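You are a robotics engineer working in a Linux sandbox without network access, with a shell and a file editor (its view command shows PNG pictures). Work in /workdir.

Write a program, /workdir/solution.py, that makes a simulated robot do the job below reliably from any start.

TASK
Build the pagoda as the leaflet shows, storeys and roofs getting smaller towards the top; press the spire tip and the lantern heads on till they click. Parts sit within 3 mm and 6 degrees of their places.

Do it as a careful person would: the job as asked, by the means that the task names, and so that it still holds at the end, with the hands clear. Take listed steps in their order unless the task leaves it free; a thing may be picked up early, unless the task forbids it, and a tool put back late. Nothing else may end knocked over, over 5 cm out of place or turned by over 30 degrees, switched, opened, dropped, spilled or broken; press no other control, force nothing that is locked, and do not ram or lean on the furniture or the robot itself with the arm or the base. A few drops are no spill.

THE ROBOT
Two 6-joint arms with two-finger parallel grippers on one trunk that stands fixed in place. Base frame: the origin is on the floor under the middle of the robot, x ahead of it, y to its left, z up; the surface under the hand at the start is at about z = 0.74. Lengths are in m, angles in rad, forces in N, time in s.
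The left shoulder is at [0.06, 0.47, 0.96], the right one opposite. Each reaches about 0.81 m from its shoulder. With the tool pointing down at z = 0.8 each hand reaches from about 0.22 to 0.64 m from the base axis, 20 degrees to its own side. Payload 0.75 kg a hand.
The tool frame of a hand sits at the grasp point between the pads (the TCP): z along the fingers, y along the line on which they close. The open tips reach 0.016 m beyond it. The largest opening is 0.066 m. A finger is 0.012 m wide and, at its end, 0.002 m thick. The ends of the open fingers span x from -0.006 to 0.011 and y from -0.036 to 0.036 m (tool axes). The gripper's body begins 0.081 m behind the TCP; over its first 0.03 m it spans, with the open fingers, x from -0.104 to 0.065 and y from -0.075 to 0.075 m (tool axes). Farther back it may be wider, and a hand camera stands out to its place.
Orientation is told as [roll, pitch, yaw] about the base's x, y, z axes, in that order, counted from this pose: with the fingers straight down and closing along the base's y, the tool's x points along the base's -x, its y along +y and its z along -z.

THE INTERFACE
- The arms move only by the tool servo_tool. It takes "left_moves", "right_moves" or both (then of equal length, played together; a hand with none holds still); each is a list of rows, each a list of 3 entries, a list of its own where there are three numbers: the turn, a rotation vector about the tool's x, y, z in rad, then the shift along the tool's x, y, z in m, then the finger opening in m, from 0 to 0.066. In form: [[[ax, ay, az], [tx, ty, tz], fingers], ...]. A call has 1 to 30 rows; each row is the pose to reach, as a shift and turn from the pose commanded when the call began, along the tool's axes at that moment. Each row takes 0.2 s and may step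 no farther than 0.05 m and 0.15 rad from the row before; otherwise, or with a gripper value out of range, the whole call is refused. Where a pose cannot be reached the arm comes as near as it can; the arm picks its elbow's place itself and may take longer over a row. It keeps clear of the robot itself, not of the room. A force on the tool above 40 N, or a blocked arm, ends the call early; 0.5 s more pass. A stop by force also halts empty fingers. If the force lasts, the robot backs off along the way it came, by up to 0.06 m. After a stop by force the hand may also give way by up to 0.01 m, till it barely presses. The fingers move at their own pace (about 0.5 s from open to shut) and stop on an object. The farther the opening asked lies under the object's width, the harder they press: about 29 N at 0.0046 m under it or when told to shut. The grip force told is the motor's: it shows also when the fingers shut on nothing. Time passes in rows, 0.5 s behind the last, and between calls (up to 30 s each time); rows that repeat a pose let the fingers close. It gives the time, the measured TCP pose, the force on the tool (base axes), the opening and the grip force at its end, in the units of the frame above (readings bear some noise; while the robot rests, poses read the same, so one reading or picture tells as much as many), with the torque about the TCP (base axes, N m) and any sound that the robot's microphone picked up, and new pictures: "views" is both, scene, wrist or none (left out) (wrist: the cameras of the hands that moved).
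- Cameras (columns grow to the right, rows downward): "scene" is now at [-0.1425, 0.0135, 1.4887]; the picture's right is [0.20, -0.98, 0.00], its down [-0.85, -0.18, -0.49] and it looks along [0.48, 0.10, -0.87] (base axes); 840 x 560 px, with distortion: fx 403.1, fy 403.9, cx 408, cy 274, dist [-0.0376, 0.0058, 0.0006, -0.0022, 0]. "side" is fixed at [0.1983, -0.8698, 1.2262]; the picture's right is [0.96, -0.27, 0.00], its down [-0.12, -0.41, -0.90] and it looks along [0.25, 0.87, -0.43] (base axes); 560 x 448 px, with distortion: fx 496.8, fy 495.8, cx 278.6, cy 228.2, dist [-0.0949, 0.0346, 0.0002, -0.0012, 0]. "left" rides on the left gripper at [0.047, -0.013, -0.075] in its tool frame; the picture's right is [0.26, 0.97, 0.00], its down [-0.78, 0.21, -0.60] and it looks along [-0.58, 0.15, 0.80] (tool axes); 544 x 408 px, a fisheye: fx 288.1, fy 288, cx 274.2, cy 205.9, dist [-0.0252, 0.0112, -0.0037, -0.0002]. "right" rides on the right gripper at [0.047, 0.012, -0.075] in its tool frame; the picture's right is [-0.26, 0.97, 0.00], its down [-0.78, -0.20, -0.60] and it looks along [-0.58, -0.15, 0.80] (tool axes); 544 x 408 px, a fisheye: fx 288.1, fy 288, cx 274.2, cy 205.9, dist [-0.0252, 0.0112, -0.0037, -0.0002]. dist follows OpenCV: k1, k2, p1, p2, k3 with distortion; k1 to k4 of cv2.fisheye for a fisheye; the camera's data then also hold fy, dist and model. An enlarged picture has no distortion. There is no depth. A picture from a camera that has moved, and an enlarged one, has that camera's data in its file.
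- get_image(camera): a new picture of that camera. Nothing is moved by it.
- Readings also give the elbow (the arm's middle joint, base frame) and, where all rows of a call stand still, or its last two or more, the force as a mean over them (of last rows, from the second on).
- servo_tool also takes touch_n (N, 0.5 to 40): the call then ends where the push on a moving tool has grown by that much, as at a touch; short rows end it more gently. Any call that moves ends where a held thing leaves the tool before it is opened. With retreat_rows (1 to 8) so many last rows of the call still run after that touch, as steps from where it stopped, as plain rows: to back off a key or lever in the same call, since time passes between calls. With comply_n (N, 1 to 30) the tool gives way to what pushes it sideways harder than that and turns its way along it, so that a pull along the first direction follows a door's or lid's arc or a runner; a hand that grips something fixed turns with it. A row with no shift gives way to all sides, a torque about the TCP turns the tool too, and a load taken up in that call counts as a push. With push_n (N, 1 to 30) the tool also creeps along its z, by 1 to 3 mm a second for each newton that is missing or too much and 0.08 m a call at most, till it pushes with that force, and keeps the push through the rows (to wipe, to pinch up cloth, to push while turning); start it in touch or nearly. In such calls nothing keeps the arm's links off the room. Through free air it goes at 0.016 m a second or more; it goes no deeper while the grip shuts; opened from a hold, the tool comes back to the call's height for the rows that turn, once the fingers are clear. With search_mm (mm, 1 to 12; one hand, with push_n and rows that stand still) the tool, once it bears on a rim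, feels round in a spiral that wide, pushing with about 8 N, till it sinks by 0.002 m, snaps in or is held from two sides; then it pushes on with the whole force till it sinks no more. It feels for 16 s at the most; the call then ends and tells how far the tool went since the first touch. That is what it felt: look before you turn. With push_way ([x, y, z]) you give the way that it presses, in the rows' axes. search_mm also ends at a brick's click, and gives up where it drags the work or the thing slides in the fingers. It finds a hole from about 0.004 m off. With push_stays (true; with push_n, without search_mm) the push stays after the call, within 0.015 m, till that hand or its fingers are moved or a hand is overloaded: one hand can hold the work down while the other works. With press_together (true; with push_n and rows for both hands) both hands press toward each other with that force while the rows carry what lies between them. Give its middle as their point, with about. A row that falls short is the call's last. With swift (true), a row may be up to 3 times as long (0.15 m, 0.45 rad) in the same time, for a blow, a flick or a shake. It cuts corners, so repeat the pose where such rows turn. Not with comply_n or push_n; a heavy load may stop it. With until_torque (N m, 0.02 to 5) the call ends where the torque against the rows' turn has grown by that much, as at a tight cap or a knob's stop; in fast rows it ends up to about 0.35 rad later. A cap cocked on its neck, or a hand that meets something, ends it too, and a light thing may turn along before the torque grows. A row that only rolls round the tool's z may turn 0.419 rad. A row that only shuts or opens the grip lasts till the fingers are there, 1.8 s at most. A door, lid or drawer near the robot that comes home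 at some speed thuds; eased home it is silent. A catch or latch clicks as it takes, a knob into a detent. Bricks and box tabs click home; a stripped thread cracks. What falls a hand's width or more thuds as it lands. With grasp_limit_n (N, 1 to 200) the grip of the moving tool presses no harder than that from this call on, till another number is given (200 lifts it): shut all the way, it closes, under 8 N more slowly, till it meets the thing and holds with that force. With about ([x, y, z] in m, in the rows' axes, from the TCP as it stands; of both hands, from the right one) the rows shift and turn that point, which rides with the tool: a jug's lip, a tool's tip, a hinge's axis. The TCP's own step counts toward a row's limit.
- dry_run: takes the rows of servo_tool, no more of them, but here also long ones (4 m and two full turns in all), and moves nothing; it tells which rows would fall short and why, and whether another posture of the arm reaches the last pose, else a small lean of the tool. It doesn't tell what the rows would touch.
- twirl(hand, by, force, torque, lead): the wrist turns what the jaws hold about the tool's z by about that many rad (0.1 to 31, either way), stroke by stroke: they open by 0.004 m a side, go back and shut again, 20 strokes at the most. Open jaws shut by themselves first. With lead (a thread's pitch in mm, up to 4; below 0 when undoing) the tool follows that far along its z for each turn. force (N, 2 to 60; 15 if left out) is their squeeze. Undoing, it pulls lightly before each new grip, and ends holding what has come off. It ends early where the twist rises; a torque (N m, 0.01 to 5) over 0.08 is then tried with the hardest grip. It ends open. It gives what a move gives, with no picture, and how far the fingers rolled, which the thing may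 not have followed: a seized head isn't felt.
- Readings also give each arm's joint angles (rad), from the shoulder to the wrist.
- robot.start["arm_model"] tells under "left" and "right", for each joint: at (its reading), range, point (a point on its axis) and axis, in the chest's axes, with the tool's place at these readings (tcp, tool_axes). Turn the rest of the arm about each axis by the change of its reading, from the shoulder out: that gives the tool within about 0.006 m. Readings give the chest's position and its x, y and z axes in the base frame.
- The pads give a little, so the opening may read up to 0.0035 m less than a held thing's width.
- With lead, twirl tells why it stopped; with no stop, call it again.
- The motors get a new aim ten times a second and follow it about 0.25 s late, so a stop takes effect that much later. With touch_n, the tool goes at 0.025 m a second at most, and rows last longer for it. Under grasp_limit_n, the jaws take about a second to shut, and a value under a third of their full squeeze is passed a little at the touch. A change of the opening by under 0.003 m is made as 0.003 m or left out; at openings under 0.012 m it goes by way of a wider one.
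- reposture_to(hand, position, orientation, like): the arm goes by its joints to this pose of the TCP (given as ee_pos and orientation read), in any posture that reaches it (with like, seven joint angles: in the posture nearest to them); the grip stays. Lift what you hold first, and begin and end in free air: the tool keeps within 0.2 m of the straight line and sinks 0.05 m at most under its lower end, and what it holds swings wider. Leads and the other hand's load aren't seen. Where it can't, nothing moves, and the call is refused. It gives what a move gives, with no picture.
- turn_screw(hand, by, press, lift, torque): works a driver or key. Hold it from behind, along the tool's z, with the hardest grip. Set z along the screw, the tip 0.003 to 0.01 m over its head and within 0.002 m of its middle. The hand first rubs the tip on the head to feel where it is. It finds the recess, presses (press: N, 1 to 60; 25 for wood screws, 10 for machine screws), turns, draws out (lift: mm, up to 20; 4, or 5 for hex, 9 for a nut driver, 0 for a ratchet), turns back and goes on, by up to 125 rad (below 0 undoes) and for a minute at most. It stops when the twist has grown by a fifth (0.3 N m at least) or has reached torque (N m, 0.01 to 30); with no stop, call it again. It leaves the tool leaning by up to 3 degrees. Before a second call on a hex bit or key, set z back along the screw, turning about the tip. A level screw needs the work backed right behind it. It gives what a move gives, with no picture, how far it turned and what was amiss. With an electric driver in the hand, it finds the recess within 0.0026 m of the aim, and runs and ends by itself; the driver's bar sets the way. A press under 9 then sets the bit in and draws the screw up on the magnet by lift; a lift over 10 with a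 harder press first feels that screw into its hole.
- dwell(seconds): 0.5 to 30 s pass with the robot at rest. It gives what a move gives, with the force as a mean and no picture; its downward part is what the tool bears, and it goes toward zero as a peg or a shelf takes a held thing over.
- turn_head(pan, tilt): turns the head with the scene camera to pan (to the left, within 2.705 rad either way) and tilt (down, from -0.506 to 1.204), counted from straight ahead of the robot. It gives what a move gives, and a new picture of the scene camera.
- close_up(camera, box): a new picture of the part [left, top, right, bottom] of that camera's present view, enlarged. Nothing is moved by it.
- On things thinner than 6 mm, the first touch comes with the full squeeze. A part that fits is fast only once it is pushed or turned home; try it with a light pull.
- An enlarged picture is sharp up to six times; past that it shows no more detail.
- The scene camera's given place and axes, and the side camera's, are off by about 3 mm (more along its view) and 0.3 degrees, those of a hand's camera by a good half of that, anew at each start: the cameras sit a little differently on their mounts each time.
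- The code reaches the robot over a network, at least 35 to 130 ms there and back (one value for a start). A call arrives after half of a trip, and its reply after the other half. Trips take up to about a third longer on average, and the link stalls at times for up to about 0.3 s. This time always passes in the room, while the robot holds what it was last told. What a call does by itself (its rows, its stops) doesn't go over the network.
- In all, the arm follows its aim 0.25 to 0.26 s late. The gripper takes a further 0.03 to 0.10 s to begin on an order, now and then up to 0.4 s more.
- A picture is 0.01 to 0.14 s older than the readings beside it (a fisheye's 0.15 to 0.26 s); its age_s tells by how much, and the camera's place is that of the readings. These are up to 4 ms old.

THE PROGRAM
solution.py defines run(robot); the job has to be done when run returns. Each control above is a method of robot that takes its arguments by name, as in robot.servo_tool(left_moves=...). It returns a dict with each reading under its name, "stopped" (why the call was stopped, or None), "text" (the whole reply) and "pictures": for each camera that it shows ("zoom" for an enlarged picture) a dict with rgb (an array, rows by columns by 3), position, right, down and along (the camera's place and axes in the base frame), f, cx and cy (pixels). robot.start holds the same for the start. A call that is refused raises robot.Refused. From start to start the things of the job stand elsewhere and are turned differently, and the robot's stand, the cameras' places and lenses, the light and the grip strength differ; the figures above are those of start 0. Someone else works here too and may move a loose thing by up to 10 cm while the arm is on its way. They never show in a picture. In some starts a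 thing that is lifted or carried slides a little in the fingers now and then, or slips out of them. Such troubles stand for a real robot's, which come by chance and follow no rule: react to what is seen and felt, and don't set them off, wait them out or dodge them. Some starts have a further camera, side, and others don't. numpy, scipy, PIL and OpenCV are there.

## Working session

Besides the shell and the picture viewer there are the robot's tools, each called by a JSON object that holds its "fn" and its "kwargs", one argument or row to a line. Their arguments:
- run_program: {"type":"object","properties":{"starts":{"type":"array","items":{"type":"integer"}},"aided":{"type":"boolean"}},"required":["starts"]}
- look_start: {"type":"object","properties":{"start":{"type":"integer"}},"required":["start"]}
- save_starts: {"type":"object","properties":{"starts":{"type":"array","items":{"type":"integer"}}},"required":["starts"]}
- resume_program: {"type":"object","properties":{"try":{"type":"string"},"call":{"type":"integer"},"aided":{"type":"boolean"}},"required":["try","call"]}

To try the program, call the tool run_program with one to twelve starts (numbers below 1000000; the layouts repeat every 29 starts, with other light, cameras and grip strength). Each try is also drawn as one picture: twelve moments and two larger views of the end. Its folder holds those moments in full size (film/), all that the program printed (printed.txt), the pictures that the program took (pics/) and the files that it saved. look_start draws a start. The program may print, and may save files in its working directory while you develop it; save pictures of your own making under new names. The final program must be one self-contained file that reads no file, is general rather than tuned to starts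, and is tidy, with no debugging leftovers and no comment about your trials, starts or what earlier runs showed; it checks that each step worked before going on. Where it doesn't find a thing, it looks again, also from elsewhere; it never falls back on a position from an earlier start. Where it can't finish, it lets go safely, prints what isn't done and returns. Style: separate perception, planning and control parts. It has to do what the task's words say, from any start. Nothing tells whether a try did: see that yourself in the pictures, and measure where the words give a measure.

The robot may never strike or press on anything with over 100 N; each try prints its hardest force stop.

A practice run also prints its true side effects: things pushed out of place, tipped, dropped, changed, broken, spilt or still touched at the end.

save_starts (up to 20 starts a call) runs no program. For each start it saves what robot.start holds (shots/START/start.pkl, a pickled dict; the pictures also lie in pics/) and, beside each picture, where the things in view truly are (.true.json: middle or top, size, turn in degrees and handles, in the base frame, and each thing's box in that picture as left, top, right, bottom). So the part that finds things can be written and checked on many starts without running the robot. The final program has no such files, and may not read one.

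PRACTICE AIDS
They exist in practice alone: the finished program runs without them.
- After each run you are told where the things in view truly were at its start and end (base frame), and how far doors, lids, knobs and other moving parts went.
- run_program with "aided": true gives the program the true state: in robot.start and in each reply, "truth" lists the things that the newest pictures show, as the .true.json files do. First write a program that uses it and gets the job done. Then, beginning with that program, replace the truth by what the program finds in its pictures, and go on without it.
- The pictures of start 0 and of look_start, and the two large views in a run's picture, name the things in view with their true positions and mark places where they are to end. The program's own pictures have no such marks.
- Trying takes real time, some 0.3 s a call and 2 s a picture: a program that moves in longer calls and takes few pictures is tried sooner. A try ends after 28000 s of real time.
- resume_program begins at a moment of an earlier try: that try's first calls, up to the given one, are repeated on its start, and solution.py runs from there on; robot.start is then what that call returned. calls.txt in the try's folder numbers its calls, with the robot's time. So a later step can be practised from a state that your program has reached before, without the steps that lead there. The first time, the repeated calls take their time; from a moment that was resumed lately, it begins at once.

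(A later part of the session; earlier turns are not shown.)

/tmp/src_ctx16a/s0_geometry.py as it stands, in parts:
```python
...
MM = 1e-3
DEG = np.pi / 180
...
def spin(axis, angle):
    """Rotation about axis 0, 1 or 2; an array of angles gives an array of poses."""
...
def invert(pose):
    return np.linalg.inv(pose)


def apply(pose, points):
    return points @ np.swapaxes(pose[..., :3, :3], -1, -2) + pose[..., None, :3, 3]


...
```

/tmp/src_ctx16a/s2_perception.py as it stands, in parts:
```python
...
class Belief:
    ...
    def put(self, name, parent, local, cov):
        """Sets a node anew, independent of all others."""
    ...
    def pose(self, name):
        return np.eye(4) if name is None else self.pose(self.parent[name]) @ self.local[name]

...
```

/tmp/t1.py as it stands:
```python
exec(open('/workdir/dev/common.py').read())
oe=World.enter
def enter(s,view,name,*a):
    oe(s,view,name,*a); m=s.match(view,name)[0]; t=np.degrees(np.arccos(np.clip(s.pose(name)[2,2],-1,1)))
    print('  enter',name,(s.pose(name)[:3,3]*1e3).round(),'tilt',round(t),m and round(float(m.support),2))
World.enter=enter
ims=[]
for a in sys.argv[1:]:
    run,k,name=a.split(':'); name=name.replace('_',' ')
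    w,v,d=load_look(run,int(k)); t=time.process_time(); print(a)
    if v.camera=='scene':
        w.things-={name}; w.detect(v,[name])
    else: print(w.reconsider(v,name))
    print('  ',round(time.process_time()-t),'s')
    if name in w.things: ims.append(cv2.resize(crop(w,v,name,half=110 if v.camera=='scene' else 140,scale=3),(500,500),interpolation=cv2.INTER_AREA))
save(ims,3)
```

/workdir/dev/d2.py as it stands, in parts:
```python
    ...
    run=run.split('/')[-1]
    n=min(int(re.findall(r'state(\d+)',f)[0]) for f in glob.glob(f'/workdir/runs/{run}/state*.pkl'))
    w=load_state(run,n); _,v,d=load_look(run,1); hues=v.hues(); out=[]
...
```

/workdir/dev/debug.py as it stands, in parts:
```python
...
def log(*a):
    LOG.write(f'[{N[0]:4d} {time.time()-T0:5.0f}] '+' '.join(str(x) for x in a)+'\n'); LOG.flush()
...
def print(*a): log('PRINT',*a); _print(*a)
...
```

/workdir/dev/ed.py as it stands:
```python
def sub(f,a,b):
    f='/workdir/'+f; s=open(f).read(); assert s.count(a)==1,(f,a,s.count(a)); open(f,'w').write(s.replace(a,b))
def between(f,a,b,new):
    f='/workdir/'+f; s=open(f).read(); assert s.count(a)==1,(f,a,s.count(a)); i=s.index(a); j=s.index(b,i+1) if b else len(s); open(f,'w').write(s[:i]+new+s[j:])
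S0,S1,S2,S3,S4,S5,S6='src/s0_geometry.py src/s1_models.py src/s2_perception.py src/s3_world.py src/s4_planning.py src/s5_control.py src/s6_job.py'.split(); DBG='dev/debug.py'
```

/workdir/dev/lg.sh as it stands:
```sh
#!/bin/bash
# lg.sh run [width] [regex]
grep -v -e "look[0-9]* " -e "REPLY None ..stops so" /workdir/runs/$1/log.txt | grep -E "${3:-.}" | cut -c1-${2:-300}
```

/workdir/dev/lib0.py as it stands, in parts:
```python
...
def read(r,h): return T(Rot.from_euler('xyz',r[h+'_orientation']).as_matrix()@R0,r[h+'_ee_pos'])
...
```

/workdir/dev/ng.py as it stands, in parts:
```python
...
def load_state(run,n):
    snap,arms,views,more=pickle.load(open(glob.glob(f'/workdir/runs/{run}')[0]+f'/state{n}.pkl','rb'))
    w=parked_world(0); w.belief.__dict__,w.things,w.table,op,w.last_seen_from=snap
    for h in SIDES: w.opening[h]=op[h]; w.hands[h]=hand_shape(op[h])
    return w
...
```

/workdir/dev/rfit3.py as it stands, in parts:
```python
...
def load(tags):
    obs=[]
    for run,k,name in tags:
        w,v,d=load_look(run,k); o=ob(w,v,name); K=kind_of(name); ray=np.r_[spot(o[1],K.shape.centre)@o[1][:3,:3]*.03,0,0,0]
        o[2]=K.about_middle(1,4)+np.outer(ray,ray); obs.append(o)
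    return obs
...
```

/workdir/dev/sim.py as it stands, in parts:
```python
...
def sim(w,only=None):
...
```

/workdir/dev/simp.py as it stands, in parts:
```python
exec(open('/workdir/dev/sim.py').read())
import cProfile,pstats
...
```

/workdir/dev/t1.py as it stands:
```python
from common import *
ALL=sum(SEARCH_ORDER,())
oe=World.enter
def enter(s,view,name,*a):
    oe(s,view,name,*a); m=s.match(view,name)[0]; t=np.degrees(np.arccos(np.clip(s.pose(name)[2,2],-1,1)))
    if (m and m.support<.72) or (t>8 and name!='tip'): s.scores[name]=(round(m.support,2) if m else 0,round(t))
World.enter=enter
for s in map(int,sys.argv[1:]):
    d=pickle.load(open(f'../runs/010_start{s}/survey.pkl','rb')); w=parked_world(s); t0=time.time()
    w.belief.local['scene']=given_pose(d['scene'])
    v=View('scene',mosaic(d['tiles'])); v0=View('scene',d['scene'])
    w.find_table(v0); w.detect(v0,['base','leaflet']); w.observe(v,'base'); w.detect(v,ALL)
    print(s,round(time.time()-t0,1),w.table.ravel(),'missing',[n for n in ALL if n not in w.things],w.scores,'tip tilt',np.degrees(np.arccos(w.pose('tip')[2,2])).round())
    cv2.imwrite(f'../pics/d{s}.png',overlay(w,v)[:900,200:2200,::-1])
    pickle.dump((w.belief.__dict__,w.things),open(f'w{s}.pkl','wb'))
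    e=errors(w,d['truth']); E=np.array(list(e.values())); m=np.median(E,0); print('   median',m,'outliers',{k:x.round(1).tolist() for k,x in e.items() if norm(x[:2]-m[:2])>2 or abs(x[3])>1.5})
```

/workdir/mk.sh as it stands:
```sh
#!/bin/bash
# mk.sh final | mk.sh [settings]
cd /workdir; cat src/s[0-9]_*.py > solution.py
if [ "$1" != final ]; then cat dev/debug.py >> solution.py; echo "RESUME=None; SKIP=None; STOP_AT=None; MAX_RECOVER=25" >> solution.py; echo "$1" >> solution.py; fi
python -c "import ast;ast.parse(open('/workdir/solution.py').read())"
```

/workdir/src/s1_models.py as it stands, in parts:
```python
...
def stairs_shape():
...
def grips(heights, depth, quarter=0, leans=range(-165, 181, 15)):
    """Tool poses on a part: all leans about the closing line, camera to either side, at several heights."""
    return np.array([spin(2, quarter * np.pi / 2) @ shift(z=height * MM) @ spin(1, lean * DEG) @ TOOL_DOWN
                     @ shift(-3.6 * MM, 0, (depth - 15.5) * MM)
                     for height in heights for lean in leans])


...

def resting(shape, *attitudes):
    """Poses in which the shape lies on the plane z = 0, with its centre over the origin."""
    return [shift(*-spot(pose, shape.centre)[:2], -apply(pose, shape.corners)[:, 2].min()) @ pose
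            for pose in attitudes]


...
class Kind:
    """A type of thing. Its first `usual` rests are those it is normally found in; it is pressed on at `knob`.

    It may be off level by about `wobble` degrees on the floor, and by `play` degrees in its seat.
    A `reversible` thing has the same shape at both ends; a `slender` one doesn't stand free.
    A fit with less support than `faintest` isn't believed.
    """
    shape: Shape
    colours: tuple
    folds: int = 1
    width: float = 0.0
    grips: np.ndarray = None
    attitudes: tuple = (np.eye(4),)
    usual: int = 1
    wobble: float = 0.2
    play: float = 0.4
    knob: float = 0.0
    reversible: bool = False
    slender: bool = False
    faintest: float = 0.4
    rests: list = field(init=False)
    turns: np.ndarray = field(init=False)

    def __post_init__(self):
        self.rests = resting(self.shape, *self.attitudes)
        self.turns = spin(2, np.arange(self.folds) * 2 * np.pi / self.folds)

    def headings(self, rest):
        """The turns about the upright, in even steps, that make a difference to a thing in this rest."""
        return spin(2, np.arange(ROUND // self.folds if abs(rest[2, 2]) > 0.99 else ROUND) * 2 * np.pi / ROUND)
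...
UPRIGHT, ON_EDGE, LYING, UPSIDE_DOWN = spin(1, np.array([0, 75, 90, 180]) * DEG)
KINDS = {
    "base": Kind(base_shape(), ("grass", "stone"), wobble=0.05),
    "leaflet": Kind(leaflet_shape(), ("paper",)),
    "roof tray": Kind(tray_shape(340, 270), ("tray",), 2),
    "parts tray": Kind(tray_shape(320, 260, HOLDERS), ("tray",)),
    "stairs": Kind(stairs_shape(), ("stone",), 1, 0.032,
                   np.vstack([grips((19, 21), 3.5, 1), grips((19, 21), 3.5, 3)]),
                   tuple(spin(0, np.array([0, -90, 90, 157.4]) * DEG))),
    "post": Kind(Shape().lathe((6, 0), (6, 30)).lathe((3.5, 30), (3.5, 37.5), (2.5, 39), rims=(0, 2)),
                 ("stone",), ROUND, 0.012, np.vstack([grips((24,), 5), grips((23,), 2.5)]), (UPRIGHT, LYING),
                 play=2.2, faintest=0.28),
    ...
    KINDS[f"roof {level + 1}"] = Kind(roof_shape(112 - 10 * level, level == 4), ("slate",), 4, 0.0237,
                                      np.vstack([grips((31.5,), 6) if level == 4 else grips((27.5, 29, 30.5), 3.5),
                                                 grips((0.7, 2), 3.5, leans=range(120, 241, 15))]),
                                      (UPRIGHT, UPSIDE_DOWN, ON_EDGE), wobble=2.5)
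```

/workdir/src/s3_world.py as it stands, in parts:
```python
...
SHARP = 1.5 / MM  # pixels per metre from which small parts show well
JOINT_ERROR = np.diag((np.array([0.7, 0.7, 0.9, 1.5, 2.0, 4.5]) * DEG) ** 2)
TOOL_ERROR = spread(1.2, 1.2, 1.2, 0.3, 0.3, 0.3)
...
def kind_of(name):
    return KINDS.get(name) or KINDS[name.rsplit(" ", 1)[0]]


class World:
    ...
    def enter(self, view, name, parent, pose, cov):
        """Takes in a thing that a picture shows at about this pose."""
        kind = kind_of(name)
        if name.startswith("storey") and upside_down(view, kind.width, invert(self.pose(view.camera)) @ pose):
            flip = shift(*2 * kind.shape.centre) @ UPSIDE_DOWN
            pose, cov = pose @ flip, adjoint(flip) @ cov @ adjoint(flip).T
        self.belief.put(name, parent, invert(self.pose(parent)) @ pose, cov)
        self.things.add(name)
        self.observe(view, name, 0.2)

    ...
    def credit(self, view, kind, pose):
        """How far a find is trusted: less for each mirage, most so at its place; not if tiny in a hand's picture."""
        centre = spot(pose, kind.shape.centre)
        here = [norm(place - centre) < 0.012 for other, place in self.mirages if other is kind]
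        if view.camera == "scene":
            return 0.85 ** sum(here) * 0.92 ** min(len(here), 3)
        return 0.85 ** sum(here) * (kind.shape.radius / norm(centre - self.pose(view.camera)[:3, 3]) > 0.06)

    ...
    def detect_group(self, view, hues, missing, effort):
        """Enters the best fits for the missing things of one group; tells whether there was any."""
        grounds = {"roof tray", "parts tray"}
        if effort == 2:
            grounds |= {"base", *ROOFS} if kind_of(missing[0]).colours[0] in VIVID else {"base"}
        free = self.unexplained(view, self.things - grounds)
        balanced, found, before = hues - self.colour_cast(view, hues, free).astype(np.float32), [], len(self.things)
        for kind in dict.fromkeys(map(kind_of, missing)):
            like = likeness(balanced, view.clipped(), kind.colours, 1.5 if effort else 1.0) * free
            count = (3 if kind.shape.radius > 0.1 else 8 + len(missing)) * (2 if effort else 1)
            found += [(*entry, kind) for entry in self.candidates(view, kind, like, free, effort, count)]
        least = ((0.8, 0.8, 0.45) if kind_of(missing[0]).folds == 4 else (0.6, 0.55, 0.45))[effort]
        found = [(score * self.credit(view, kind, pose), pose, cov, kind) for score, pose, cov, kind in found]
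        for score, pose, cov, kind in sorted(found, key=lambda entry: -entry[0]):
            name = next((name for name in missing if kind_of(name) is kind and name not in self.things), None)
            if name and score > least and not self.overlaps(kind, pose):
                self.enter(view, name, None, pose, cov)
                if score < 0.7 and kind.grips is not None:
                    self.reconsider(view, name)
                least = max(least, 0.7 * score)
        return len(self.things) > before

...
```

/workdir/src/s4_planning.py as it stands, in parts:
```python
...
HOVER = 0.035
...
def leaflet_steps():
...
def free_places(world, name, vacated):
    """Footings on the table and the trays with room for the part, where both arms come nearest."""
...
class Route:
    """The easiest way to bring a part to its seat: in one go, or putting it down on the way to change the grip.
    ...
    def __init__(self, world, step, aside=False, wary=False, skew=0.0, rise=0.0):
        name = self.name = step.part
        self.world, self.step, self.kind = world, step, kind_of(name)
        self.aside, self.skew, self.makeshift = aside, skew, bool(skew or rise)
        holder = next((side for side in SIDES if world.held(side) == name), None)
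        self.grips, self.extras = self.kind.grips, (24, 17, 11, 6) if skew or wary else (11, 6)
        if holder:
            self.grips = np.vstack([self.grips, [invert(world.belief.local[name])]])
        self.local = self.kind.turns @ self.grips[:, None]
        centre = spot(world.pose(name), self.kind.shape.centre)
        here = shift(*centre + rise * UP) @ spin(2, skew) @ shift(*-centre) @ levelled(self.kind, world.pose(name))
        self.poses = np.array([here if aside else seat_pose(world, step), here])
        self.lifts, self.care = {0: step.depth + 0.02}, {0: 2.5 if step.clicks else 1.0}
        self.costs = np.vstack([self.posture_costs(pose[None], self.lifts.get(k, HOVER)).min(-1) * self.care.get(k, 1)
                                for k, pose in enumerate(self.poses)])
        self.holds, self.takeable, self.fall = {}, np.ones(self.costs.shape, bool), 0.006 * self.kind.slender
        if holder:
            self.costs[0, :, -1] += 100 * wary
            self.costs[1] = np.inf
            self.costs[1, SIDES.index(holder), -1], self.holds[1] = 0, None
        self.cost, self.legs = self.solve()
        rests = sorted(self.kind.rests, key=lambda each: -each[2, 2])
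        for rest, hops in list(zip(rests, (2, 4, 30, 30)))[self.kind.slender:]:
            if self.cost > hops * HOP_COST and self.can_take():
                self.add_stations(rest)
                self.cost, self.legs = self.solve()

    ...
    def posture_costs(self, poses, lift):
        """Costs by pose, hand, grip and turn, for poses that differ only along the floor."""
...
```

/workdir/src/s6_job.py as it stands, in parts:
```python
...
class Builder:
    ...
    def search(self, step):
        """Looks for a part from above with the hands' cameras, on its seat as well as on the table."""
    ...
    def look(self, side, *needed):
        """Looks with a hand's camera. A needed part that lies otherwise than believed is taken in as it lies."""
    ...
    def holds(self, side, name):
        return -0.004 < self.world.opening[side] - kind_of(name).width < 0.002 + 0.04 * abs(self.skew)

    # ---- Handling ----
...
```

```bash
cd /workdir; cp -r src /tmp/src_ctx16b; for d in runs/03[4-9]_* runs/04[0-2]_*; do [ -f $d/log.txt ] || continue; n=$(grep -h "Not done" $d/log.txt | cut -c14-70); i=$(grep -hE "INJECT" $d/log.txt | grep -oE "(stairs|post|head|spire|ring|tip)" | tr '\n' ' '); s=$(grep -B3 "REPLY.*left the tool" $d/log.txt | grep -oE "(MOUNT|PUT_DOWN|PICK) [a-z]+" | awk '{print $2}' | uniq | tr '\n' ' '); [ -n "$n$i$s" ] && echo "${d#runs/} inj[$i] slip[$s] $n"; done
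```

```text
034_start47 inj[] slip[] PRINT Not done: head 2.
034_start48 inj[] slip[] PRINT Not done: tip.
036_start101 inj[] slip[] PRINT Not done: post 2, head 2, spire, ring 1, ring 2, ri
037_start102 inj[head head ] slip[roof ] PRINT Not done: roof 2, storey 3, roof 3, storey 4, roof 
037_start105 inj[head tip ] slip[] 
037_start130 inj[head head tip ] slip[] 
037_start87 inj[head tip ] slip[] PRINT Not done: head 2.
037_start90 inj[head head tip ] slip[] PRINT Not done: head 2.
037_start97 inj[head head tip ] slip[] PRINT Not done: post 2, head 2.
037_start99 inj[head head tip ] slip[] 
038_start145 inj[post ] slip[] PRINT Not done: post 2, head 2, roof 5, spire, ring 1, ri
038_start150 inj[post post head ] slip[] PRINT Not done: storey 2, roof 2, storey 3, roof 3, store
038_start155 inj[stairs post post ] slip[] PRINT Not done: stairs, post 1, post 2, head 1, head 2, s
038_start160 inj[post ring tip ] slip[] 
038_start164 inj[post head spire ] slip[] PRINT Not done: spire, ring 1, ring 2, ring 3, tip.
038_start168 inj[] slip[] PRINT Not done: storey 5, roof 5, spire, ring 1, ring 2, 
038_start172 inj[head head spire ] slip[] PRINT Not done: head 1, spire, ring 1, ring 2, ring 3, ti
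040_start183 inj[] slip[roof ] 
041_start176 inj[] slip[roof ] 
041_start191 inj[] slip[storey ] 
042_start203 inj[spire ] slip[spire ] PRINT Not done: spire, ring 1, ring 2, ring 3, tip.
042_start211 inj[] slip[] PRINT Not done: storey 1, roof 1, storey 2, roof 2, store
042_start215 inj[tip ] slip[] 
042_start216 inj[ring ] slip[] 
042_start220 inj[] slip[roof ] PRINT Not done: roof 2, storey 3, roof 3, storey 4, roof 
```

```bash
cd /workdir; cat > /tmp/sl.py <<'EOF'
import glob,re
from collections import Counter
C=Counter()
for f in sorted(glob.glob('/workdir/runs/0[234]*/log.txt')):
    last=None; out=[]
    for l in open(f):
        m=re.search(r'\] (MOUNT|PUT_DOWN|PICK|PRESS\w*|INJECT \w+) ([a-z]+)',l)
        if m: last=m.groups()
        if 'PRINT Trouble' in l and 'left the tool' in l and last and not last[0].startswith(('INJ','PRESS')): out.append(last[1]+':'+last[0][:2]); C[last[1]]+=1
    if out: print(f.split('/')[3],out,end='; ')
print(); print(C)
EOF
python /tmp/sl.py; ls runs | grep 039; cat dev/inj2.py
```

```text
023_start1 ['roof:MO', 'roof:PI']; 030_start0 ['storey:MO']; 030_start9 ['stairs:PU']; 031_start0 ['roof:MO']; 031_start1 ['roof:MO', 'roof:MO']; 031_start15 ['storey:PI']; 031_start4 ['storey:PU']; 035_start78 ['roof:PI']; 037_start102 ['roof:MO']; 038_start168 ['roof:PI']; 038_start172 ['storey:PI']; 040_start175 ['roof:PI']; 040_start183 ['roof:MO']; 041_start176 ['roof:MO', 'roof:MO']; 041_start191 ['storey:MO']; 042_start203 ['spire:PU']; 042_start220 ['roof:MO']; 043_start232 ['roof:MO', 'roof:PI', 'roof:MO']; 043_start255 ['roof:PI']; 
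Counter({'roof': 17, 'storey': 5, 'stairs': 1, 'spire': 1})
039_start0
DROPPED=set(); RNG=[]
@wrap(Builder,'mount')
def _(old,s,step,hold):
    w=s.world; arm=s.arms[hold.side]
    if not RNG: RNG.append(np.random.default_rng(int(abs(w.pose('base')[0,3])*1e7)))
    if step.part not in DROPPED:
        DROPPED.add(step.part)
        if RNG[0].random()<DROP_P:
            goal=raised(seat_pose(w,step),step.depth+.02)@hold.grip
            way=transit(w,arm.side,inverse(arm.side,goal),arm.grip)
            if way is not None:
                path=densify(arm.side,way,.03,.1)[1:]; path=path[:1+int(RNG[0].random()*len(path))]
                arm.send(arm.aims_along(arm.reading_for(forward(arm.side,path))),[min(kind_of(step.part).width+.006,.066)]*3+[0]*3)
                log('INJECT drop',step.part,short(w.pose(step.part)[:3,3]*1e3,0))
                raise Trouble('injected drop')
    old(s,step,hold)
```

```bash
cd /workdir; cat > /tmp/sl2.py <<'EOF'
import glob,re
from collections import Counter
C=Counter(); A=Counter()
for f in sorted(glob.glob('/workdir/runs/0[34]*/log.txt')):
    last=None; pk=None
    for l in open(f):
        m=re.search(r'\] (MOUNT|PUT_DOWN|PICK|PRESS\w*|INJECT \w+) ([a-z]+)',l)
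        if m: last=m.groups()
        m=re.search(r'\] PICK (roof 5|roof|storey|stairs).*lean(\d+)',l)
        if m: pk=(m[1],round(int(m[2])/15)*15); A[pk]+=1
        if 'PRINT Trouble' in l and 'left the tool' in l and last and not last[0].startswith(('INJ','PRESS')) and last[1] in('roof','storey','stairs'): C[pk]+=1
print({k:(C[k],A[k]) for k in sorted(A)})
EOF
python /tmp/sl2.py; dev/lg.sh 041_start176 200 | grep -A7 "PICK roof" | grep -E "PICK|grasp|MOUNT|in hand|slid|REPLY" | head -24; sed -n '/def _(old,s,view,name,least/,/^@/p' dev/debug.py | head -20
```

```text
{('roof', 0): (8, 227), ('roof', 15): (5, 78), ('roof', 30): (1, 44), ('roof', 45): (0, 22), ('roof', 60): (1, 12), ('roof 5', 0): (0, 37), ('roof 5', 15): (0, 26), ('roof 5', 30): (0, 14), ('roof 5', 45): (0, 3), ('roof 5', 60): (0, 5), ('stairs', 0): (1, 133), ('stairs', 15): (0, 30), ('stairs', 30): (0, 5), ('stairs', 45): (0, 2), ('storey', 0): (2, 155), ('storey', 15): (2, 186), ('storey', 30): (0, 173), ('storey', 45): (1, 56)}
[ 325   746] PICK roof 1 left [557. 321. 785.] lean0 o35 q[-0.29  0.79  1.28 -0.01  1.07  1.45] 
[ 338   764]   grasp w-0.5 [0.2 1.2 -0.6 -0.3 0.1 0.3]
[ 339   767] MOUNT roof 1 left [444. 100. 829.] lean0 o35 q[-0.77  0.77  1.15  0.    1.22  0.78] 
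[ 342   780] REPLY stopped in row 16 (left hand): the held thing left the tool; the commanded pose is now the measured one ['stopped in row 16 (left hand): the held thing left the tool; the commanded 
[ 406  1303] PICK roof 1 left [451. 104. 835.] lean4 o48 q[-0.77  0.74  1.2   0.04  1.15 -0.8 ] 
[ 429  1343] PICK storey 2 right [468. -52. 763.] lean45 o62 q[ 1.    0.89  1.4  -1.13  0.72 -1.29] 
[ 461  1412] PICK roof 2 left [410. 280. 785.] lean0 o35 q[-0.5   0.47  1.9  -0.    0.77  0.99] 
[ 474  1439] PICK roof 2 left [485. 340. 790.] lean1 o48 q[-0.29  0.57  1.69 -0.02  0.88 -0.34] 
[ 485  1455]   grasp w-0.7 [-1.1 0.8 0.5 -0.1 -0.4 0.0]
[ 486  1458] MOUNT roof 2 left [448. 103. 867.] lean0 o35 q[-0.76  0.73  1.11  0.    1.3  -0.78] 
[ 487  1460] REPLY stopped in row 7 (left hand): the held thing left the tool; the commanded pose is now the measured one ['stopped in row 7 (left hand): the held thing left the tool; the commanded po
[ 498  1476] PICK roof 2 left [470. 269. 790.] lean1 o48 q[-0.45  0.6   1.63 -0.02  0.91  1.08] 
[ 509  1493]   grasp w-0.7 [-0.9 0.2 0.4 -0.1 -0.1 0.4]
[ 510  1496] MOUNT roof 2 left [448. 103. 867.] lean0 o35 q[-0.76  0.73  1.1   0.    1.31 -0.78] 
[ 589  1636] PICK roof 3 left [596. 463. 785.] lean0 o35 q[-0.01  0.85  1.17 -0.01  1.13  1.17] 
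[ 599  1647]   grasp w-0.7 [0.5 -0.5 0.9 0.3 0.0 0.2]
[ 600  1650] MOUNT roof 3 left [446. 103. 902.] lean0 o35 q[-0.76  0.69  1.05 -0.    1.4  -0.78] 
[ 681  1803] PICK roof 4 left [352. 455. 785.] lean15 o35 q[-0.04  0.37  2.12 -0.02  0.91 -0.02] 
[ 692  1815]   grasp w-0.7 [-0.0 0.1 0.1 0.2 0.1 -0.1]
[ 693  1816] MOUNT roof 4 left [436. 103. 941.] lean15 o35 q[-0.85  0.5   1.27  0.21  1.2   2.2 ] 
[ 781  1970] PICK roof 5 left [444. 493. 786.] lean15 o35 q[0.05 0.58 1.73 0.01 1.1  0.06] 
[ 793  1983]   grasp w-0.7 [-0.6 -0.5 -0.3 0.1 0.1 -0.1]
[ 794  1985] MOUNT roof 5 left [437. 103. 978.] lean15 o35 q[-0.85  0.48  1.18  0.21  1.32  2.23] 
```

```bash
cd /workdir; cat > /tmp/t6.py <<'EOF'
exec(open('/workdir/dev/common.py').read())
import re
for run in ('041_start176','041_start207','040_start183'):
    L=open(f'/workdir/runs/{run}/log.txt').read().split('\n'); out=[]
    for i,l in enumerate(L):
        m=re.search(r'MOUNT (\w+ ?\d?) (\w+).*lean(\d+)',l)
        if m:
            ks=[re.search(r'look(\d+) (left|right)',x) for x in L[i+1:i+4]]; ks=[k for k in ks if k]
            if ks:
                d=pickle.load(open(f'/workdir/runs/{run}/look{ks[-1][1]}.pkl','rb')); B=d['post'][0]; n=m[1].strip()
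                p=apply(invert(B['local'][n]),np.array([[9.1,0,15.5],[-.8,0,15.5]])*MM)[:,2]*1e3
                out.append(f'{n} l{m[3]} {p.round(1)}')
    print(run,'; '.join(out))
EOF
OMP_NUM_THREADS=1 python /tmp/t6.py
```

```text
041_start176 stairs l0 [17.4 17.1]; post 1 l45 [23.  17.2]; post 2 l15 [22.4 19.7]; head 1 l0 [7.6 7.7]; head 2 l15 [6.7 4.6]; storey 1 l45 [12.3  5.4]; roof 1 l0 [25.8 25.8]; storey 2 l45 [12.7  5.6]; roof 2 l0 [26.7 26.7]; storey 3 l15 [6.4 9. ]; roof 3 l0 [23.1 23.1]; storey 4 l15 [ 9.2 11.7]; roof 4 l15 [27.  24.2]; storey 5 l15 [5.5 8.1]; roof 5 l15 [27.3 24.7]; spire l45 [40.1 33.1]; ring 1 l15 [3.6 6.1]; ring 2 l30 [2.5 7.5]; ring 3 l15 [3.4 6. ]; tip l45 [11.   4.1]
041_start207 stairs l15 [19.  16.4]; post 1 l16 [19.5 21.9]; post 2 l30 [23.  18.1]; head 1 l0 [7.8 7.8]; head 2 l15 [5.5 8. ]; storey 1 l0 [6.3 6.3]; roof 1 l0 [25.1 25.1]; storey 2 l0 [6.6 6.6]; roof 2 l0 [26.6 26.6]; storey 3 l0 [6.5 6.5]; roof 3 l0 [24.3 24.3]; storey 4 l0 [7.4 7.4]; roof 4 l0 [23.6 23.6]; storey 5 l0 [7.7 7.7]; roof 5 l0 [25.7 25.8]; spire l60 [53.5 44.9]; ring 1 l30 [9.7 4.8]; ring 2 l0 [5.9 6. ]; ring 3 l0 [5.5 5.6]; tip l45 [10.9  3.9]
040_start183 stairs l0 [18.2 18.1]; post 1 l30 [23.4 18.5]; post 2 l30 [25.9 21. ]; head 1 l15 [7.8 5.2]; head 2 l0 [7. 7.]; storey 1 l30 [10.5  5.5]; roof 1 l0 [25.1 25.1]; storey 2 l30 [11.1  6. ]; roof 2 l0 [30.5 30.6]; storey 3 l30 [10.9  6. ]; roof 3 l45 [31.  23.9]; storey 4 l45 [ 9.5 16.3]; roof 4 l1 [23.4 23.5]; storey 5 l15 [5.7 8.2]; roof 5 l0 [25.1 25.1]; spire l45 [40.6 33.7]; ring 1 l30 [8.6 3.6]; ring 1 l15 [4.4 1.6]; ring 2 l15 [3.7 6.4]; ring 3 l45 [10.2  3.2]; tip l75 [14.7  5.1]
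```

```bash
cd /workdir; cat > /tmp/t7.py <<'EOF'
__name__='x'
exec(open('/workdir/dev/ng.py').read())
import re
np.seterr(all='ignore')
for run in ('041_start176','041_start207','040_start183','041_start191'):
    L=open(f'/workdir/runs/{run}/log.txt').read().split('\n'); out=[]
    for i,l in enumerate(L):
        m=re.search(r'\[ *(\d+) +\d+\] PICK (roof \d) (\w+) \[(.*?)\].*lean(\d+)',l)
        if m and os.path.exists(f'/workdir/runs/{run}/state{m[1]}.pkl'):
            w=load_state(run,m[1]); z=float(m[4].split()[2])-w.pose(m[2])[2,3]*1e3
            g=[x for x in L[i+1:i+9] if 'grasp w' in x]
            out.append(f'{m[2]} l{m[5]} tips{z-15.5*np.cos(int(m[5])*DEG):.1f}')
    print(run,'; '.join(out))
EOF
OMP_NUM_THREADS=1 python /tmp/t7.py
```

```text
041_start176 roof 1 l0 tips25.3; roof 1 l4 tips27.1; roof 2 l0 tips25.0; roof 2 l1 tips27.5; roof 2 l1 tips27.4; roof 3 l0 tips24.2; roof 4 l15 tips24.4; roof 5 l15 tips25.2
041_start207 roof 1 l0 tips25.1; roof 2 l0 tips25.7; roof 2 l1 tips27.4; roof 3 l1 tips25.7; roof 4 l0 tips24.0; roof 5 l0 tips25.8
040_start183 roof 1 l0 tips25.1; roof 2 l1 tips25.5; roof 3 l30 tips25.2; roof 3 l42 tips25.1; roof 4 l3 tips24.6; roof 5 l0 tips25.3
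041_start191 roof 1 l0 tips25.7; roof 2 l0 tips25.2; roof 3 l1 tips25.9; roof 4 l0 tips24.4; roof 5 l0 tips25.6
```

```bash
cd /workdir; cat > /tmp/e5.py <<'EOF'
exec(open('/workdir/dev/ed.py').read())
sub(S1,'''def resting(shape, *attitudes):''','''def peg_grips(reach):
    """Grips for a short peg: at any lean, the fingertips' lower corners come down to the same height."""
    return np.vstack([grips((reach + 3.5 * np.cos(lean * DEG) + 5 * abs(np.sin(lean * DEG)),), 3.5, leans=(lean,))
                      for lean in range(-75, 76, 15)])


def resting(shape, *attitudes):''')
sub(S1,'''grips((27.5, 29, 30.5), 3.5),
                                                 grips((0.7, 2), 3.5, leans=range(120, 241, 15))]),''','''peg_grips(24),
                                                 UPSIDE_DOWN @ peg_grips(-6.3)]),''')
between(S1,'    "stairs": Kind(','    "post": Kind(','''    "stairs": Kind(stairs_shape(), ("stone",), 1, 0.032,
                   np.vstack([grips((19, 21), 3.5, quarter) for quarter in (1, 3)]
                             + [grips((11,), 0, quarter, (-90, -75, -60, -45, 45, 60, 75, 90)) for quarter in (0, 2)]),
                   (*spin(0, np.array([0, -90, 90, 157.4]) * DEG), LYING, invert(LYING)), narrowing=0.008),
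''')
sub(S1,"    faintest: float = 0.4\n","    faintest: float = 0.4\n    narrowing: float = 0.0\n")
sub(S1,"isn't believed.\n","isn't believed. Some grips find it thinner, by `narrowing`.\n")
sub(S6,'''        return -0.004 < self.world.opening[side] - kind_of(name).width < 0.002 + 0.04 * abs(self.skew)
''','''        kind = kind_of(name)
        return -0.004 - kind.narrowing < self.world.opening[side] - kind.width < 0.002 + 0.04 * abs(self.skew)
''')
EOF
python /tmp/e5.py; cat > /tmp/t8.py <<'EOF'
import sys; A=sys.argv[1:]; sys.argv=sys.argv[:1]
exec(open('/workdir/dev/sim.py').read())
import re
def first_state(run): return min(int(re.search(r'state(\d+)',f)[1]) for f in glob.glob(f'/workdir/runs/{run}/state*.pkl'))
runs={}
for d in sorted(glob.glob('/workdir/runs/0[34]*_start*')):
    r=d.split('/')[-1]
    if int(r[:3])>=34 and r[:3]!='039' and glob.glob(d+'/state*.pkl'): runs[int(r.split('start')[1])%29]=r
if A[0]=='roof':
  for L in sorted(runs)[int(A[1])::2]:
    w=load_state(runs[L],first_state(runs[L])); print(L,'; '.join(re.sub(r' \d+s k\d+|roof ','',x) for x in sim(w,('roof','stairs'))),flush=True)
else:
  rng=np.random.default_rng(int(A[1]))
  for L in sorted(runs)[int(A[1])::5]:
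    w=load_state(runs[L],first_state(runs[L])); k=KINDS['stairs']; F=free_places(w,'stairs','stairs'); F=F[rng.integers(len(F))]
    w.belief.put('stairs',None,F@spin(2,rng.random()*6.28)@k.rests[4+rng.integers(2)],np.eye(6)*1e-6)
    print(L,F[:2,3],sim(w,('stairs',)),flush=True)
EOF
for i in 0 1; do (OMP_NUM_THREADS=1 python /tmp/t8.py roof $i; OMP_NUM_THREADS=1 python /tmp/t8.py st $i) > /tmp/o$i.txt 2>&1 & done; wait; cat /tmp/o0.txt /tmp/o1.txt
```

```text
0 stairs R15-15 c7; 1 L15-15 c5; 2 L0-0 c4; 3 L0-0 c5; 4 L14-15 c5; 5 L15-15 c4
2 stairs R0-0 L0-0 c8; 1 L1-0 c4; 2 L1-0 c4; 3 L1-0 c4; 4 L1-0 c5; 5 L15-15 c4
4 stairs L15-15 c6; 1 L1-0 c4; 2 L1-0 c4; 3 L0-0 c4; 4 L1-0 c4; 5 L0-0 c4
6 stairs L0-0 c5; 1 L1-0 c4; 2 L1-0 c4; 3 L10-15 c5; 4 L1-0 c4; 5 L15-15 c4
8 stairs L0-0 c4; 1 L1-0 c4; 2 L1-0 c4; 3 L0-0 c4; 4 L3-0 c4; 5 L0-0 c4
10 stairs L0-0 c4; 1 L1-0 c4; 2 L1-0 c4; 3 L1-0 c4; 4 L1-0 c4; 5 L0-0 c4
12 stairs L0-0 c4; 1 L2-0 c4; 2 L0-0 c4; 3 L0-0 c4; 4 L5-0 c4; 5 L0-0 c4
14 stairs L0-0 c5; 1 L1-0 c4; 2 L1-0 c4; 3 L0-0 c4; 4 L2-0 c4; 5 L0-0 c4
16 stairs R0-0 L15-15 c9; 1 L16-15 c6; 2 L15-15 c5; 3 L30-30 c6; 4 L31-30 c6; 5 L30-30 c6
18 stairs L15-15 c6; 1 L0-0 c4; 2 L1-0 c4; 3 L0-0 c4; 4 L1-0 c4; 5 L15-15 c4
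20 stairs R0-0 L0-0 c9; 1 L16-15 c5; 2 L14-15 c5; 3 L15-15 c6; 4 L31-30 c6; 5 L30-30 c6
22 stairs R0-0 L0-0 c9; 1 L1-0 c4; 2 L1-0 c4; 3 L0-0 c4; 4 L1-0 c4; 5 L0-0 c4
24 stairs L0-0 c4; 1 L1-0 c4; 2 L1-0 c4; 3 L1-0 c4; 4 L2-0 c4; 5 L3-0 c4
26 stairs L0-0 c5; 1 L1-0 c4; 2 L1-0 c4; 3 L30-30 c6; 4 L1-0 c4; 5 L15-15 c4
28 stairs R15-15 L15-15 c9; 1 L16-15 c6; 2 L30-30 c6; 3 L30-30 c6; 4 L25-30 c6; 5 L27-30 c6
0 [ 0.632 -0.1  ] ['stairs R45s-45 R15-15 c17 16s k104']
5 [ 0.382 -0.191] ['stairs R15-15 R45-45 L0-0 c20 18s k185']
10 [ 0.391 -0.115] ['stairs R45-45 L0-0 c13 7s k42']
15 [ 0.306 -0.248] ['stairs R45-45 L15-15 c17 14s k106']
20 [ 0.412 -0.269] ['stairs R45-45 L0-0 c15 9s k68']
25 [ 0.306 -0.217] ['stairs NONE!!! c0 11s k3']
1 stairs L15-15 c7; 1 L1-0 c4; 2 L1-0 c4; 3 L1-0 c4; 4 L1-0 c5; 5 L15-15 c4
3 stairs R0-0 L0-0 c8; 1 L1-0 c4; 2 L0-0 c4; 3 L1-0 c4; 4 L1-0 c4; 5 L0-0 c4
5 stairs R15-15 L0-0 c9; 1 L1-0 c5; 2 L15-15 c5; 3 L14-15 c5; 4 L16-15 c5; 5 L15-15 c5
7 stairs L0-0 c4; 1 L1-0 c4; 2 L1-0 c4; 3 L1-0 c4; 4 L1-0 c4; 5 L0-0 c4
9 stairs R0-0 L0-0 c9; 1 L1-0 c4; 2 L1-0 c4; 3 L30-30 c7; 4 L3-0 c4; 5 L0-0 c4
11 stairs L30-30 c8; 1 L1-0 c4; 2 L1-0 c4; 3 L1-0 c4; 4 L1-0 c4; 5 L0-0 c4
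13 stairs R15-15 c6; 1 L31-30 c6; 2 L30-30 c6; 3 L30-30 c6; 4 L29-30 c6; 5 L45-45 c7
15 stairs L0-0 c4; 1 L1-0 c4; 2 L1-0 c4; 3 L30-30 c7; 4 L1-0 c4; 5 L3-0 c4
17 stairs L0-0 c4; 1 L1-0 c4; 2 L1-0 c4; 3 L1-0 c4; 4 L1-0 c4; 5 L0-0 c4
19 stairs L15-15 c6; 1 L1-0 c4; 2 L1-0 c5; 3 L14-15 c5; 4 L16-15 c5; 5 L15-15 c5
21 stairs L15-15 c5; 1 L1-0 c4; 2 L1-0 c4; 3 L1-0 c4; 4 L1-0 c4; 5 L3-0 c4
23 stairs R15-15 c5; 1 L0-0 c5; 2 L0-0 c4; 3 L15-15 c5; 4 L16-15 c5; 5 L15-15 c4
25 stairs R15-15 L0-0 c9; 1 L1-0 c4; 2 L1-0 c4; 3 L0-0 c4; 4 L1-0 c4; 5 L3-0 c4
27 stairs R0-0 L0-0 c8; 1 L1-0 c5; 2 L15-15 c5; 3 L12-15 c5; 4 L15-15 c5; 5 L12-15 c5
1 [0.271 0.238] ['stairs NONE!!! c0 6s k2']
6 [0.296 0.052] ['stairs L0-0 L45-45 L0-0 c20 23s k153']
11 [0.297 0.161] ['stairs L0-0 L45-45 L0-0 c20 33s k212']
16 [0.384 0.135] ['stairs NONE!!! c0 4s k0']
21 [ 0.565 -0.163] ['stairs <storey 1>R0 NONE!!! c4 26s k109']
26 [ 0.335 -0.325] ['stairs NONE!!! c0 9s k3']
```

```bash
cd /workdir; cat > /tmp/t9.py <<'EOF'
src=open('/tmp/t8.py').read().replace("    print(L,F[:2,3],sim(w,('stairs',)),flush=True)","""    if L in(1,16,26,25):
        st=leaflet_steps()[0]; r=Route(w,st); print(L,runs[L],r.cost,r.costs.shape,len(r.holds)); print('  take',r.costs[1][:,-16:].round(1)); print('  pos',r.posture_costs(r.poses[1][None],HOVER)[0,:,-16:,0].round(1)); print('  seat',r.costs[0].min(1)); up=r.poses[:,2,2]>.99; up[:2]=0
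        if up.any(): print('  up',r.costs[up].min(0)[:,-16:].round(1))""")
exec(src)
EOF
OMP_NUM_THREADS=1 python /tmp/t9.py st 1
```

```text
1 040_start175 inf (3842, 2, 112) 2
  take [[inf inf inf inf inf inf inf 0.6 1.4 inf inf inf inf inf inf inf]
 [inf inf inf inf inf inf inf inf inf inf inf inf inf inf inf inf]]
  pos [[inf inf inf inf inf 3.9 1.7 0.4 1.2 1.7 3.  3.6 inf inf inf inf]
 [inf inf inf inf inf inf inf inf inf inf inf inf inf inf inf inf]]
  seat [0.767   inf]
  up [[inf inf inf 3.2 1.4 inf inf inf inf inf inf 3.2 1.4 inf inf inf]
 [inf inf inf 3.2 1.4 inf inf inf inf inf inf 3.2 1.4 inf inf inf]]
16 035_start74 inf (3842, 2, 112) 0
  take [[inf inf inf inf inf inf inf inf 0.2 0.4 3.  inf inf inf inf inf]
 [inf inf inf inf inf inf inf inf inf inf inf inf inf inf inf inf]]
  pos [[inf inf inf inf inf inf inf inf 0.2 0.4 3.  inf inf inf inf inf]
 [inf inf inf inf inf inf inf inf inf inf inf inf inf inf inf inf]]
  seat [0.618   inf]
  up [[inf inf inf 3.2 1.4 inf inf inf inf inf inf 3.2 1.4 inf inf inf]
 [inf inf inf 3.2 1.4 inf inf inf inf inf inf 3.2 1.4 inf inf inf]]
26 036_start113 inf (3842, 2, 112) 3
  take [[inf inf inf inf inf inf inf inf inf inf inf inf inf inf inf inf]
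 [inf inf inf inf inf inf inf inf 0.6 0.5 0.9 inf inf inf inf inf]]
  pos [[inf inf inf inf inf inf inf inf inf inf inf inf inf inf inf inf]
 [inf inf inf inf inf inf inf inf 0.4 0.3 0.7 1.4 inf inf inf inf]]
  seat [0.617   inf]
  up [[inf inf inf 3.2 1.4 inf inf inf inf inf inf 3.2 1.4 inf inf inf]
 [inf inf inf 3.2 1.4 inf inf inf inf inf inf 3.2 1.4 inf inf inf]]
```

```bash
cd /workdir; sed -i 's/zip(rests, (2, 4, 30, 30))/zip(rests, (2, 4, 30, 30, 30))/' src/s4_planning.py; for i in 0 1; do (OMP_NUM_THREADS=1 python /tmp/t8.py st $i) > /tmp/o$i.txt 2>&1 & done; wait; cat /tmp/o0.txt /tmp/o1.txt; sed -e "s/    if step.part not in DROPPED:/    if step.part not in DROPPED and step.part.startswith(('roof','storey','stairs')):/; s/RNG\[0\].random()<DROP_P/RNG[0].random()<{'r':.55,'o':.25,'a':1}[step.part[0 if step.part[0]=='r' else 2]]/" dev/inj2.py > dev/inj5.py; ./mk.sh "MAX_RECOVER=40; STOP_AT='roof 5'
$(cat dev/inj5.py)"; tail -14 solution.py | head -6; ls /tmp/ref_*.pkl | head -30 | tr '\n' ' '
```

```text
0 [ 0.632 -0.1  ] ['stairs R45s-45 R15-15 c17 17s k104']
5 [ 0.382 -0.191] ['stairs R15-15 R45-45 L0-0 c20 18s k185']
10 [ 0.391 -0.115] ['stairs R45-45 L0-0 c13 6s k42']
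15 [ 0.306 -0.248] ['stairs R45-45 L15-15 c17 15s k106']
20 [ 0.412 -0.269] ['stairs R45-45 L0-0 c15 9s k68']
25 [ 0.306 -0.217] ['stairs R0-0 R45-45 L0-0 c20 30s k277']
1 [0.271 0.238] ['stairs L0-0 L45-45 L0-0 c20 34s k241']
6 [0.296 0.052] ['stairs L0-0 L45-45 L0-0 c20 23s k153']
11 [0.297 0.161] ['stairs L0-0 L45-45 L0-0 c20 35s k212']
16 [0.384 0.135] ['stairs L0-0 L45-45 L15-15 c20 34s k209']
21 [ 0.565 -0.163] ['stairs R15-15 R45-45 L0-0 c21 29s k248']
26 [ 0.335 -0.325] ['stairs R15-15 R45-45 L0-0 c20 31s k234']
def _(old,s,step,hold):
    w=s.world; arm=s.arms[hold.side]
    if not RNG: RNG.append(np.random.default_rng(int(abs(w.pose('base')[0,3])*1e7)))
    if step.part not in DROPPED and step.part.startswith(('roof','storey','stairs')):
        DROPPED.add(step.part)
        if RNG[0].random()<{'r':.55,'o':.25,'a':1}[step.part[0 if step.part[0]=='r' else 2]]:
/tmp/ref_034_start31.pkl /tmp/ref_034_start32.pkl /tmp/ref_034_start42.pkl /tmp/ref_034_start45.pkl /tmp/ref_034_start46.pkl /tmp/ref_034_start47.pkl /tmp/ref_034_start48.pkl /tmp/ref_034_start49.pkl /tmp/ref_034_start57.pkl /tmp/ref_035_start60.pkl /tmp/ref_035_start63.pkl /tmp/ref_035_start72.pkl /tmp/ref_035_start78.pkl /tmp/ref_035_start80.pkl /tmp/ref_035_start86.pkl /tmp/ref_036_start100.pkl /tmp/ref_036_start101.pkl /tmp/ref_036_start106.pkl /tmp/ref_036_start108.pkl /tmp/ref_036_start110.pkl /tmp/ref_036_start111.pkl /tmp/ref_036_start113.pkl /tmp/ref_037_start102.pkl /tmp/ref_037_start105.pkl /tmp/ref_037_start130.pkl /tmp/ref_037_start87.pkl /tmp/ref_037_start90.pkl /tmp/ref_037_start97.pkl /tmp/ref_037_start99.pkl 
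```

```bash
cd /workdir; R=($(ls /tmp/ref_*.pkl | sed 's/.*ref_//; s/.pkl//')); echo ${#R[@]}; (OMP_NUM_THREADS=1 python dev/t2.py 1,1,1 ${R[@]:0:14} > /tmp/o0.txt 2>&1 &  OMP_NUM_THREADS=1 python dev/t2.py 1,1,1 ${R[@]:14:14} > /tmp/o1.txt 2>&1; wait); cat /tmp/o0.txt /tmp/o1.txt | cut -c1-200
```

```text
29
Still running in the background as job /tmp/bash_jobs.1000/eda90be2f7a3 (pid 13113).
```

```bash
cat /tmp/o0.txt /tmp/o1.txt | cut -c1-220
```

```text
034_start31 41 clip 0.01 missing [] {}  
034_start32 34 clip 0.00 missing [] {}  
034_start42 36 clip 0.05 missing [] {'post 2': (0.66, 0)}  
034_start45 37 clip 0.00 missing [] {'tip': (0.64, 90)}  
034_start46 35 clip 0.00 missing [] {}  
034_start47 36 clip 0.00 missing [] {}  
034_start48 32 clip 0.00 missing [] {}  
034_start49 31 clip 0.00 missing [] {}  
034_start57 31 clip 0.00 missing [] {}  
035_start60 32 clip 0.00 missing [] {'roof tray': (0.65, 0)}  
035_start63 30 clip 0.01 missing [] {}  
035_start72 33 clip 0.06 missing [] {}  
035_start78 32 clip 0.01 missing [] {}  
035_start80 33 clip 0.01 missing [] {}  
035_start86 33 clip 0.00 missing [] {}  
036_start100 35 clip 0.00 missing [] {}  
036_start101 35 clip 0.00 missing [] {}  
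036_start106 35 clip 0.00 missing [] {}  
036_start108 34 clip 0.06 missing [] {}  
036_start110 34 clip 0.01 missing [] {}  
036_start111 34 clip 0.00 missing [] {}  
036_start113 32 clip 0.00 missing [] {} DIFF {'spire': 5}
037_start102 31 clip 0.00 missing [] {'post 2': (0.67, 0)}  
037_start105 34 clip 0.01 missing [] {}  
037_start130 33 clip 0.01 missing [] {}  
037_start87 58 clip 0.45 missing [] {'tip': (0.67, 90), 'post 2': (0.63, 0)}  
037_start90 30 clip 0.00 missing [] {}  
037_start97 31 clip 0.01 missing [] {'post 2': (0.67, 0)}  
```

```bash
cd /workdir; cat > /tmp/e6.py <<'EOF'
exec(open('/workdir/dev/ed.py').read())
between(S3,"        least = ((0.8, 0.8, 0.45)","        for score, pose, cov, kind in sorted(found",'''        least = (0.6, 0.55, 0.45)[effort]
        found = [(score * self.credit(view, kind, pose), pose, cov, kind) for score, pose, cov, kind in found]
        if effort < 2 and kind_of(missing[0]).folds == 4:
            if least < max((entry[0] for entry in found), default=0) <= CLEAR_FIT:
                return self.detect_group(view, hues, missing, 2)
            least = CLEAR_FIT
''')
sub(S3,"JOINT_ERROR = ","CLEAR_FIT = 0.8  # a storey or roof that fits worse may be overturned, or lie on top of something\nJOINT_ERROR = ")
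EOF
python /tmp/e6.py; OMP_NUM_THREADS=1 python /tmp/t1.py 042_start226:40:roof_2 042_start211:43:roof_2 & OMP_NUM_THREADS=1 python dev/t2.py 1,1,1 037_start87; wait; ./mk.sh "MAX_RECOVER=40; STOP_AT='roof 5'
$(cat dev/inj5.py)"
```

```text
042_start226:40:roof_2
  enter roof 2 [601.  67. 772.] tilt 180 0.91
   26 s
042_start211:43:roof_2
  enter roof 2 [406. 250. 835.] tilt 1 0.87
   24 s
037_start87 56 clip 0.45 missing [] {'tip': (0.67, 90), 'post 2': (0.63, 0)}  
```

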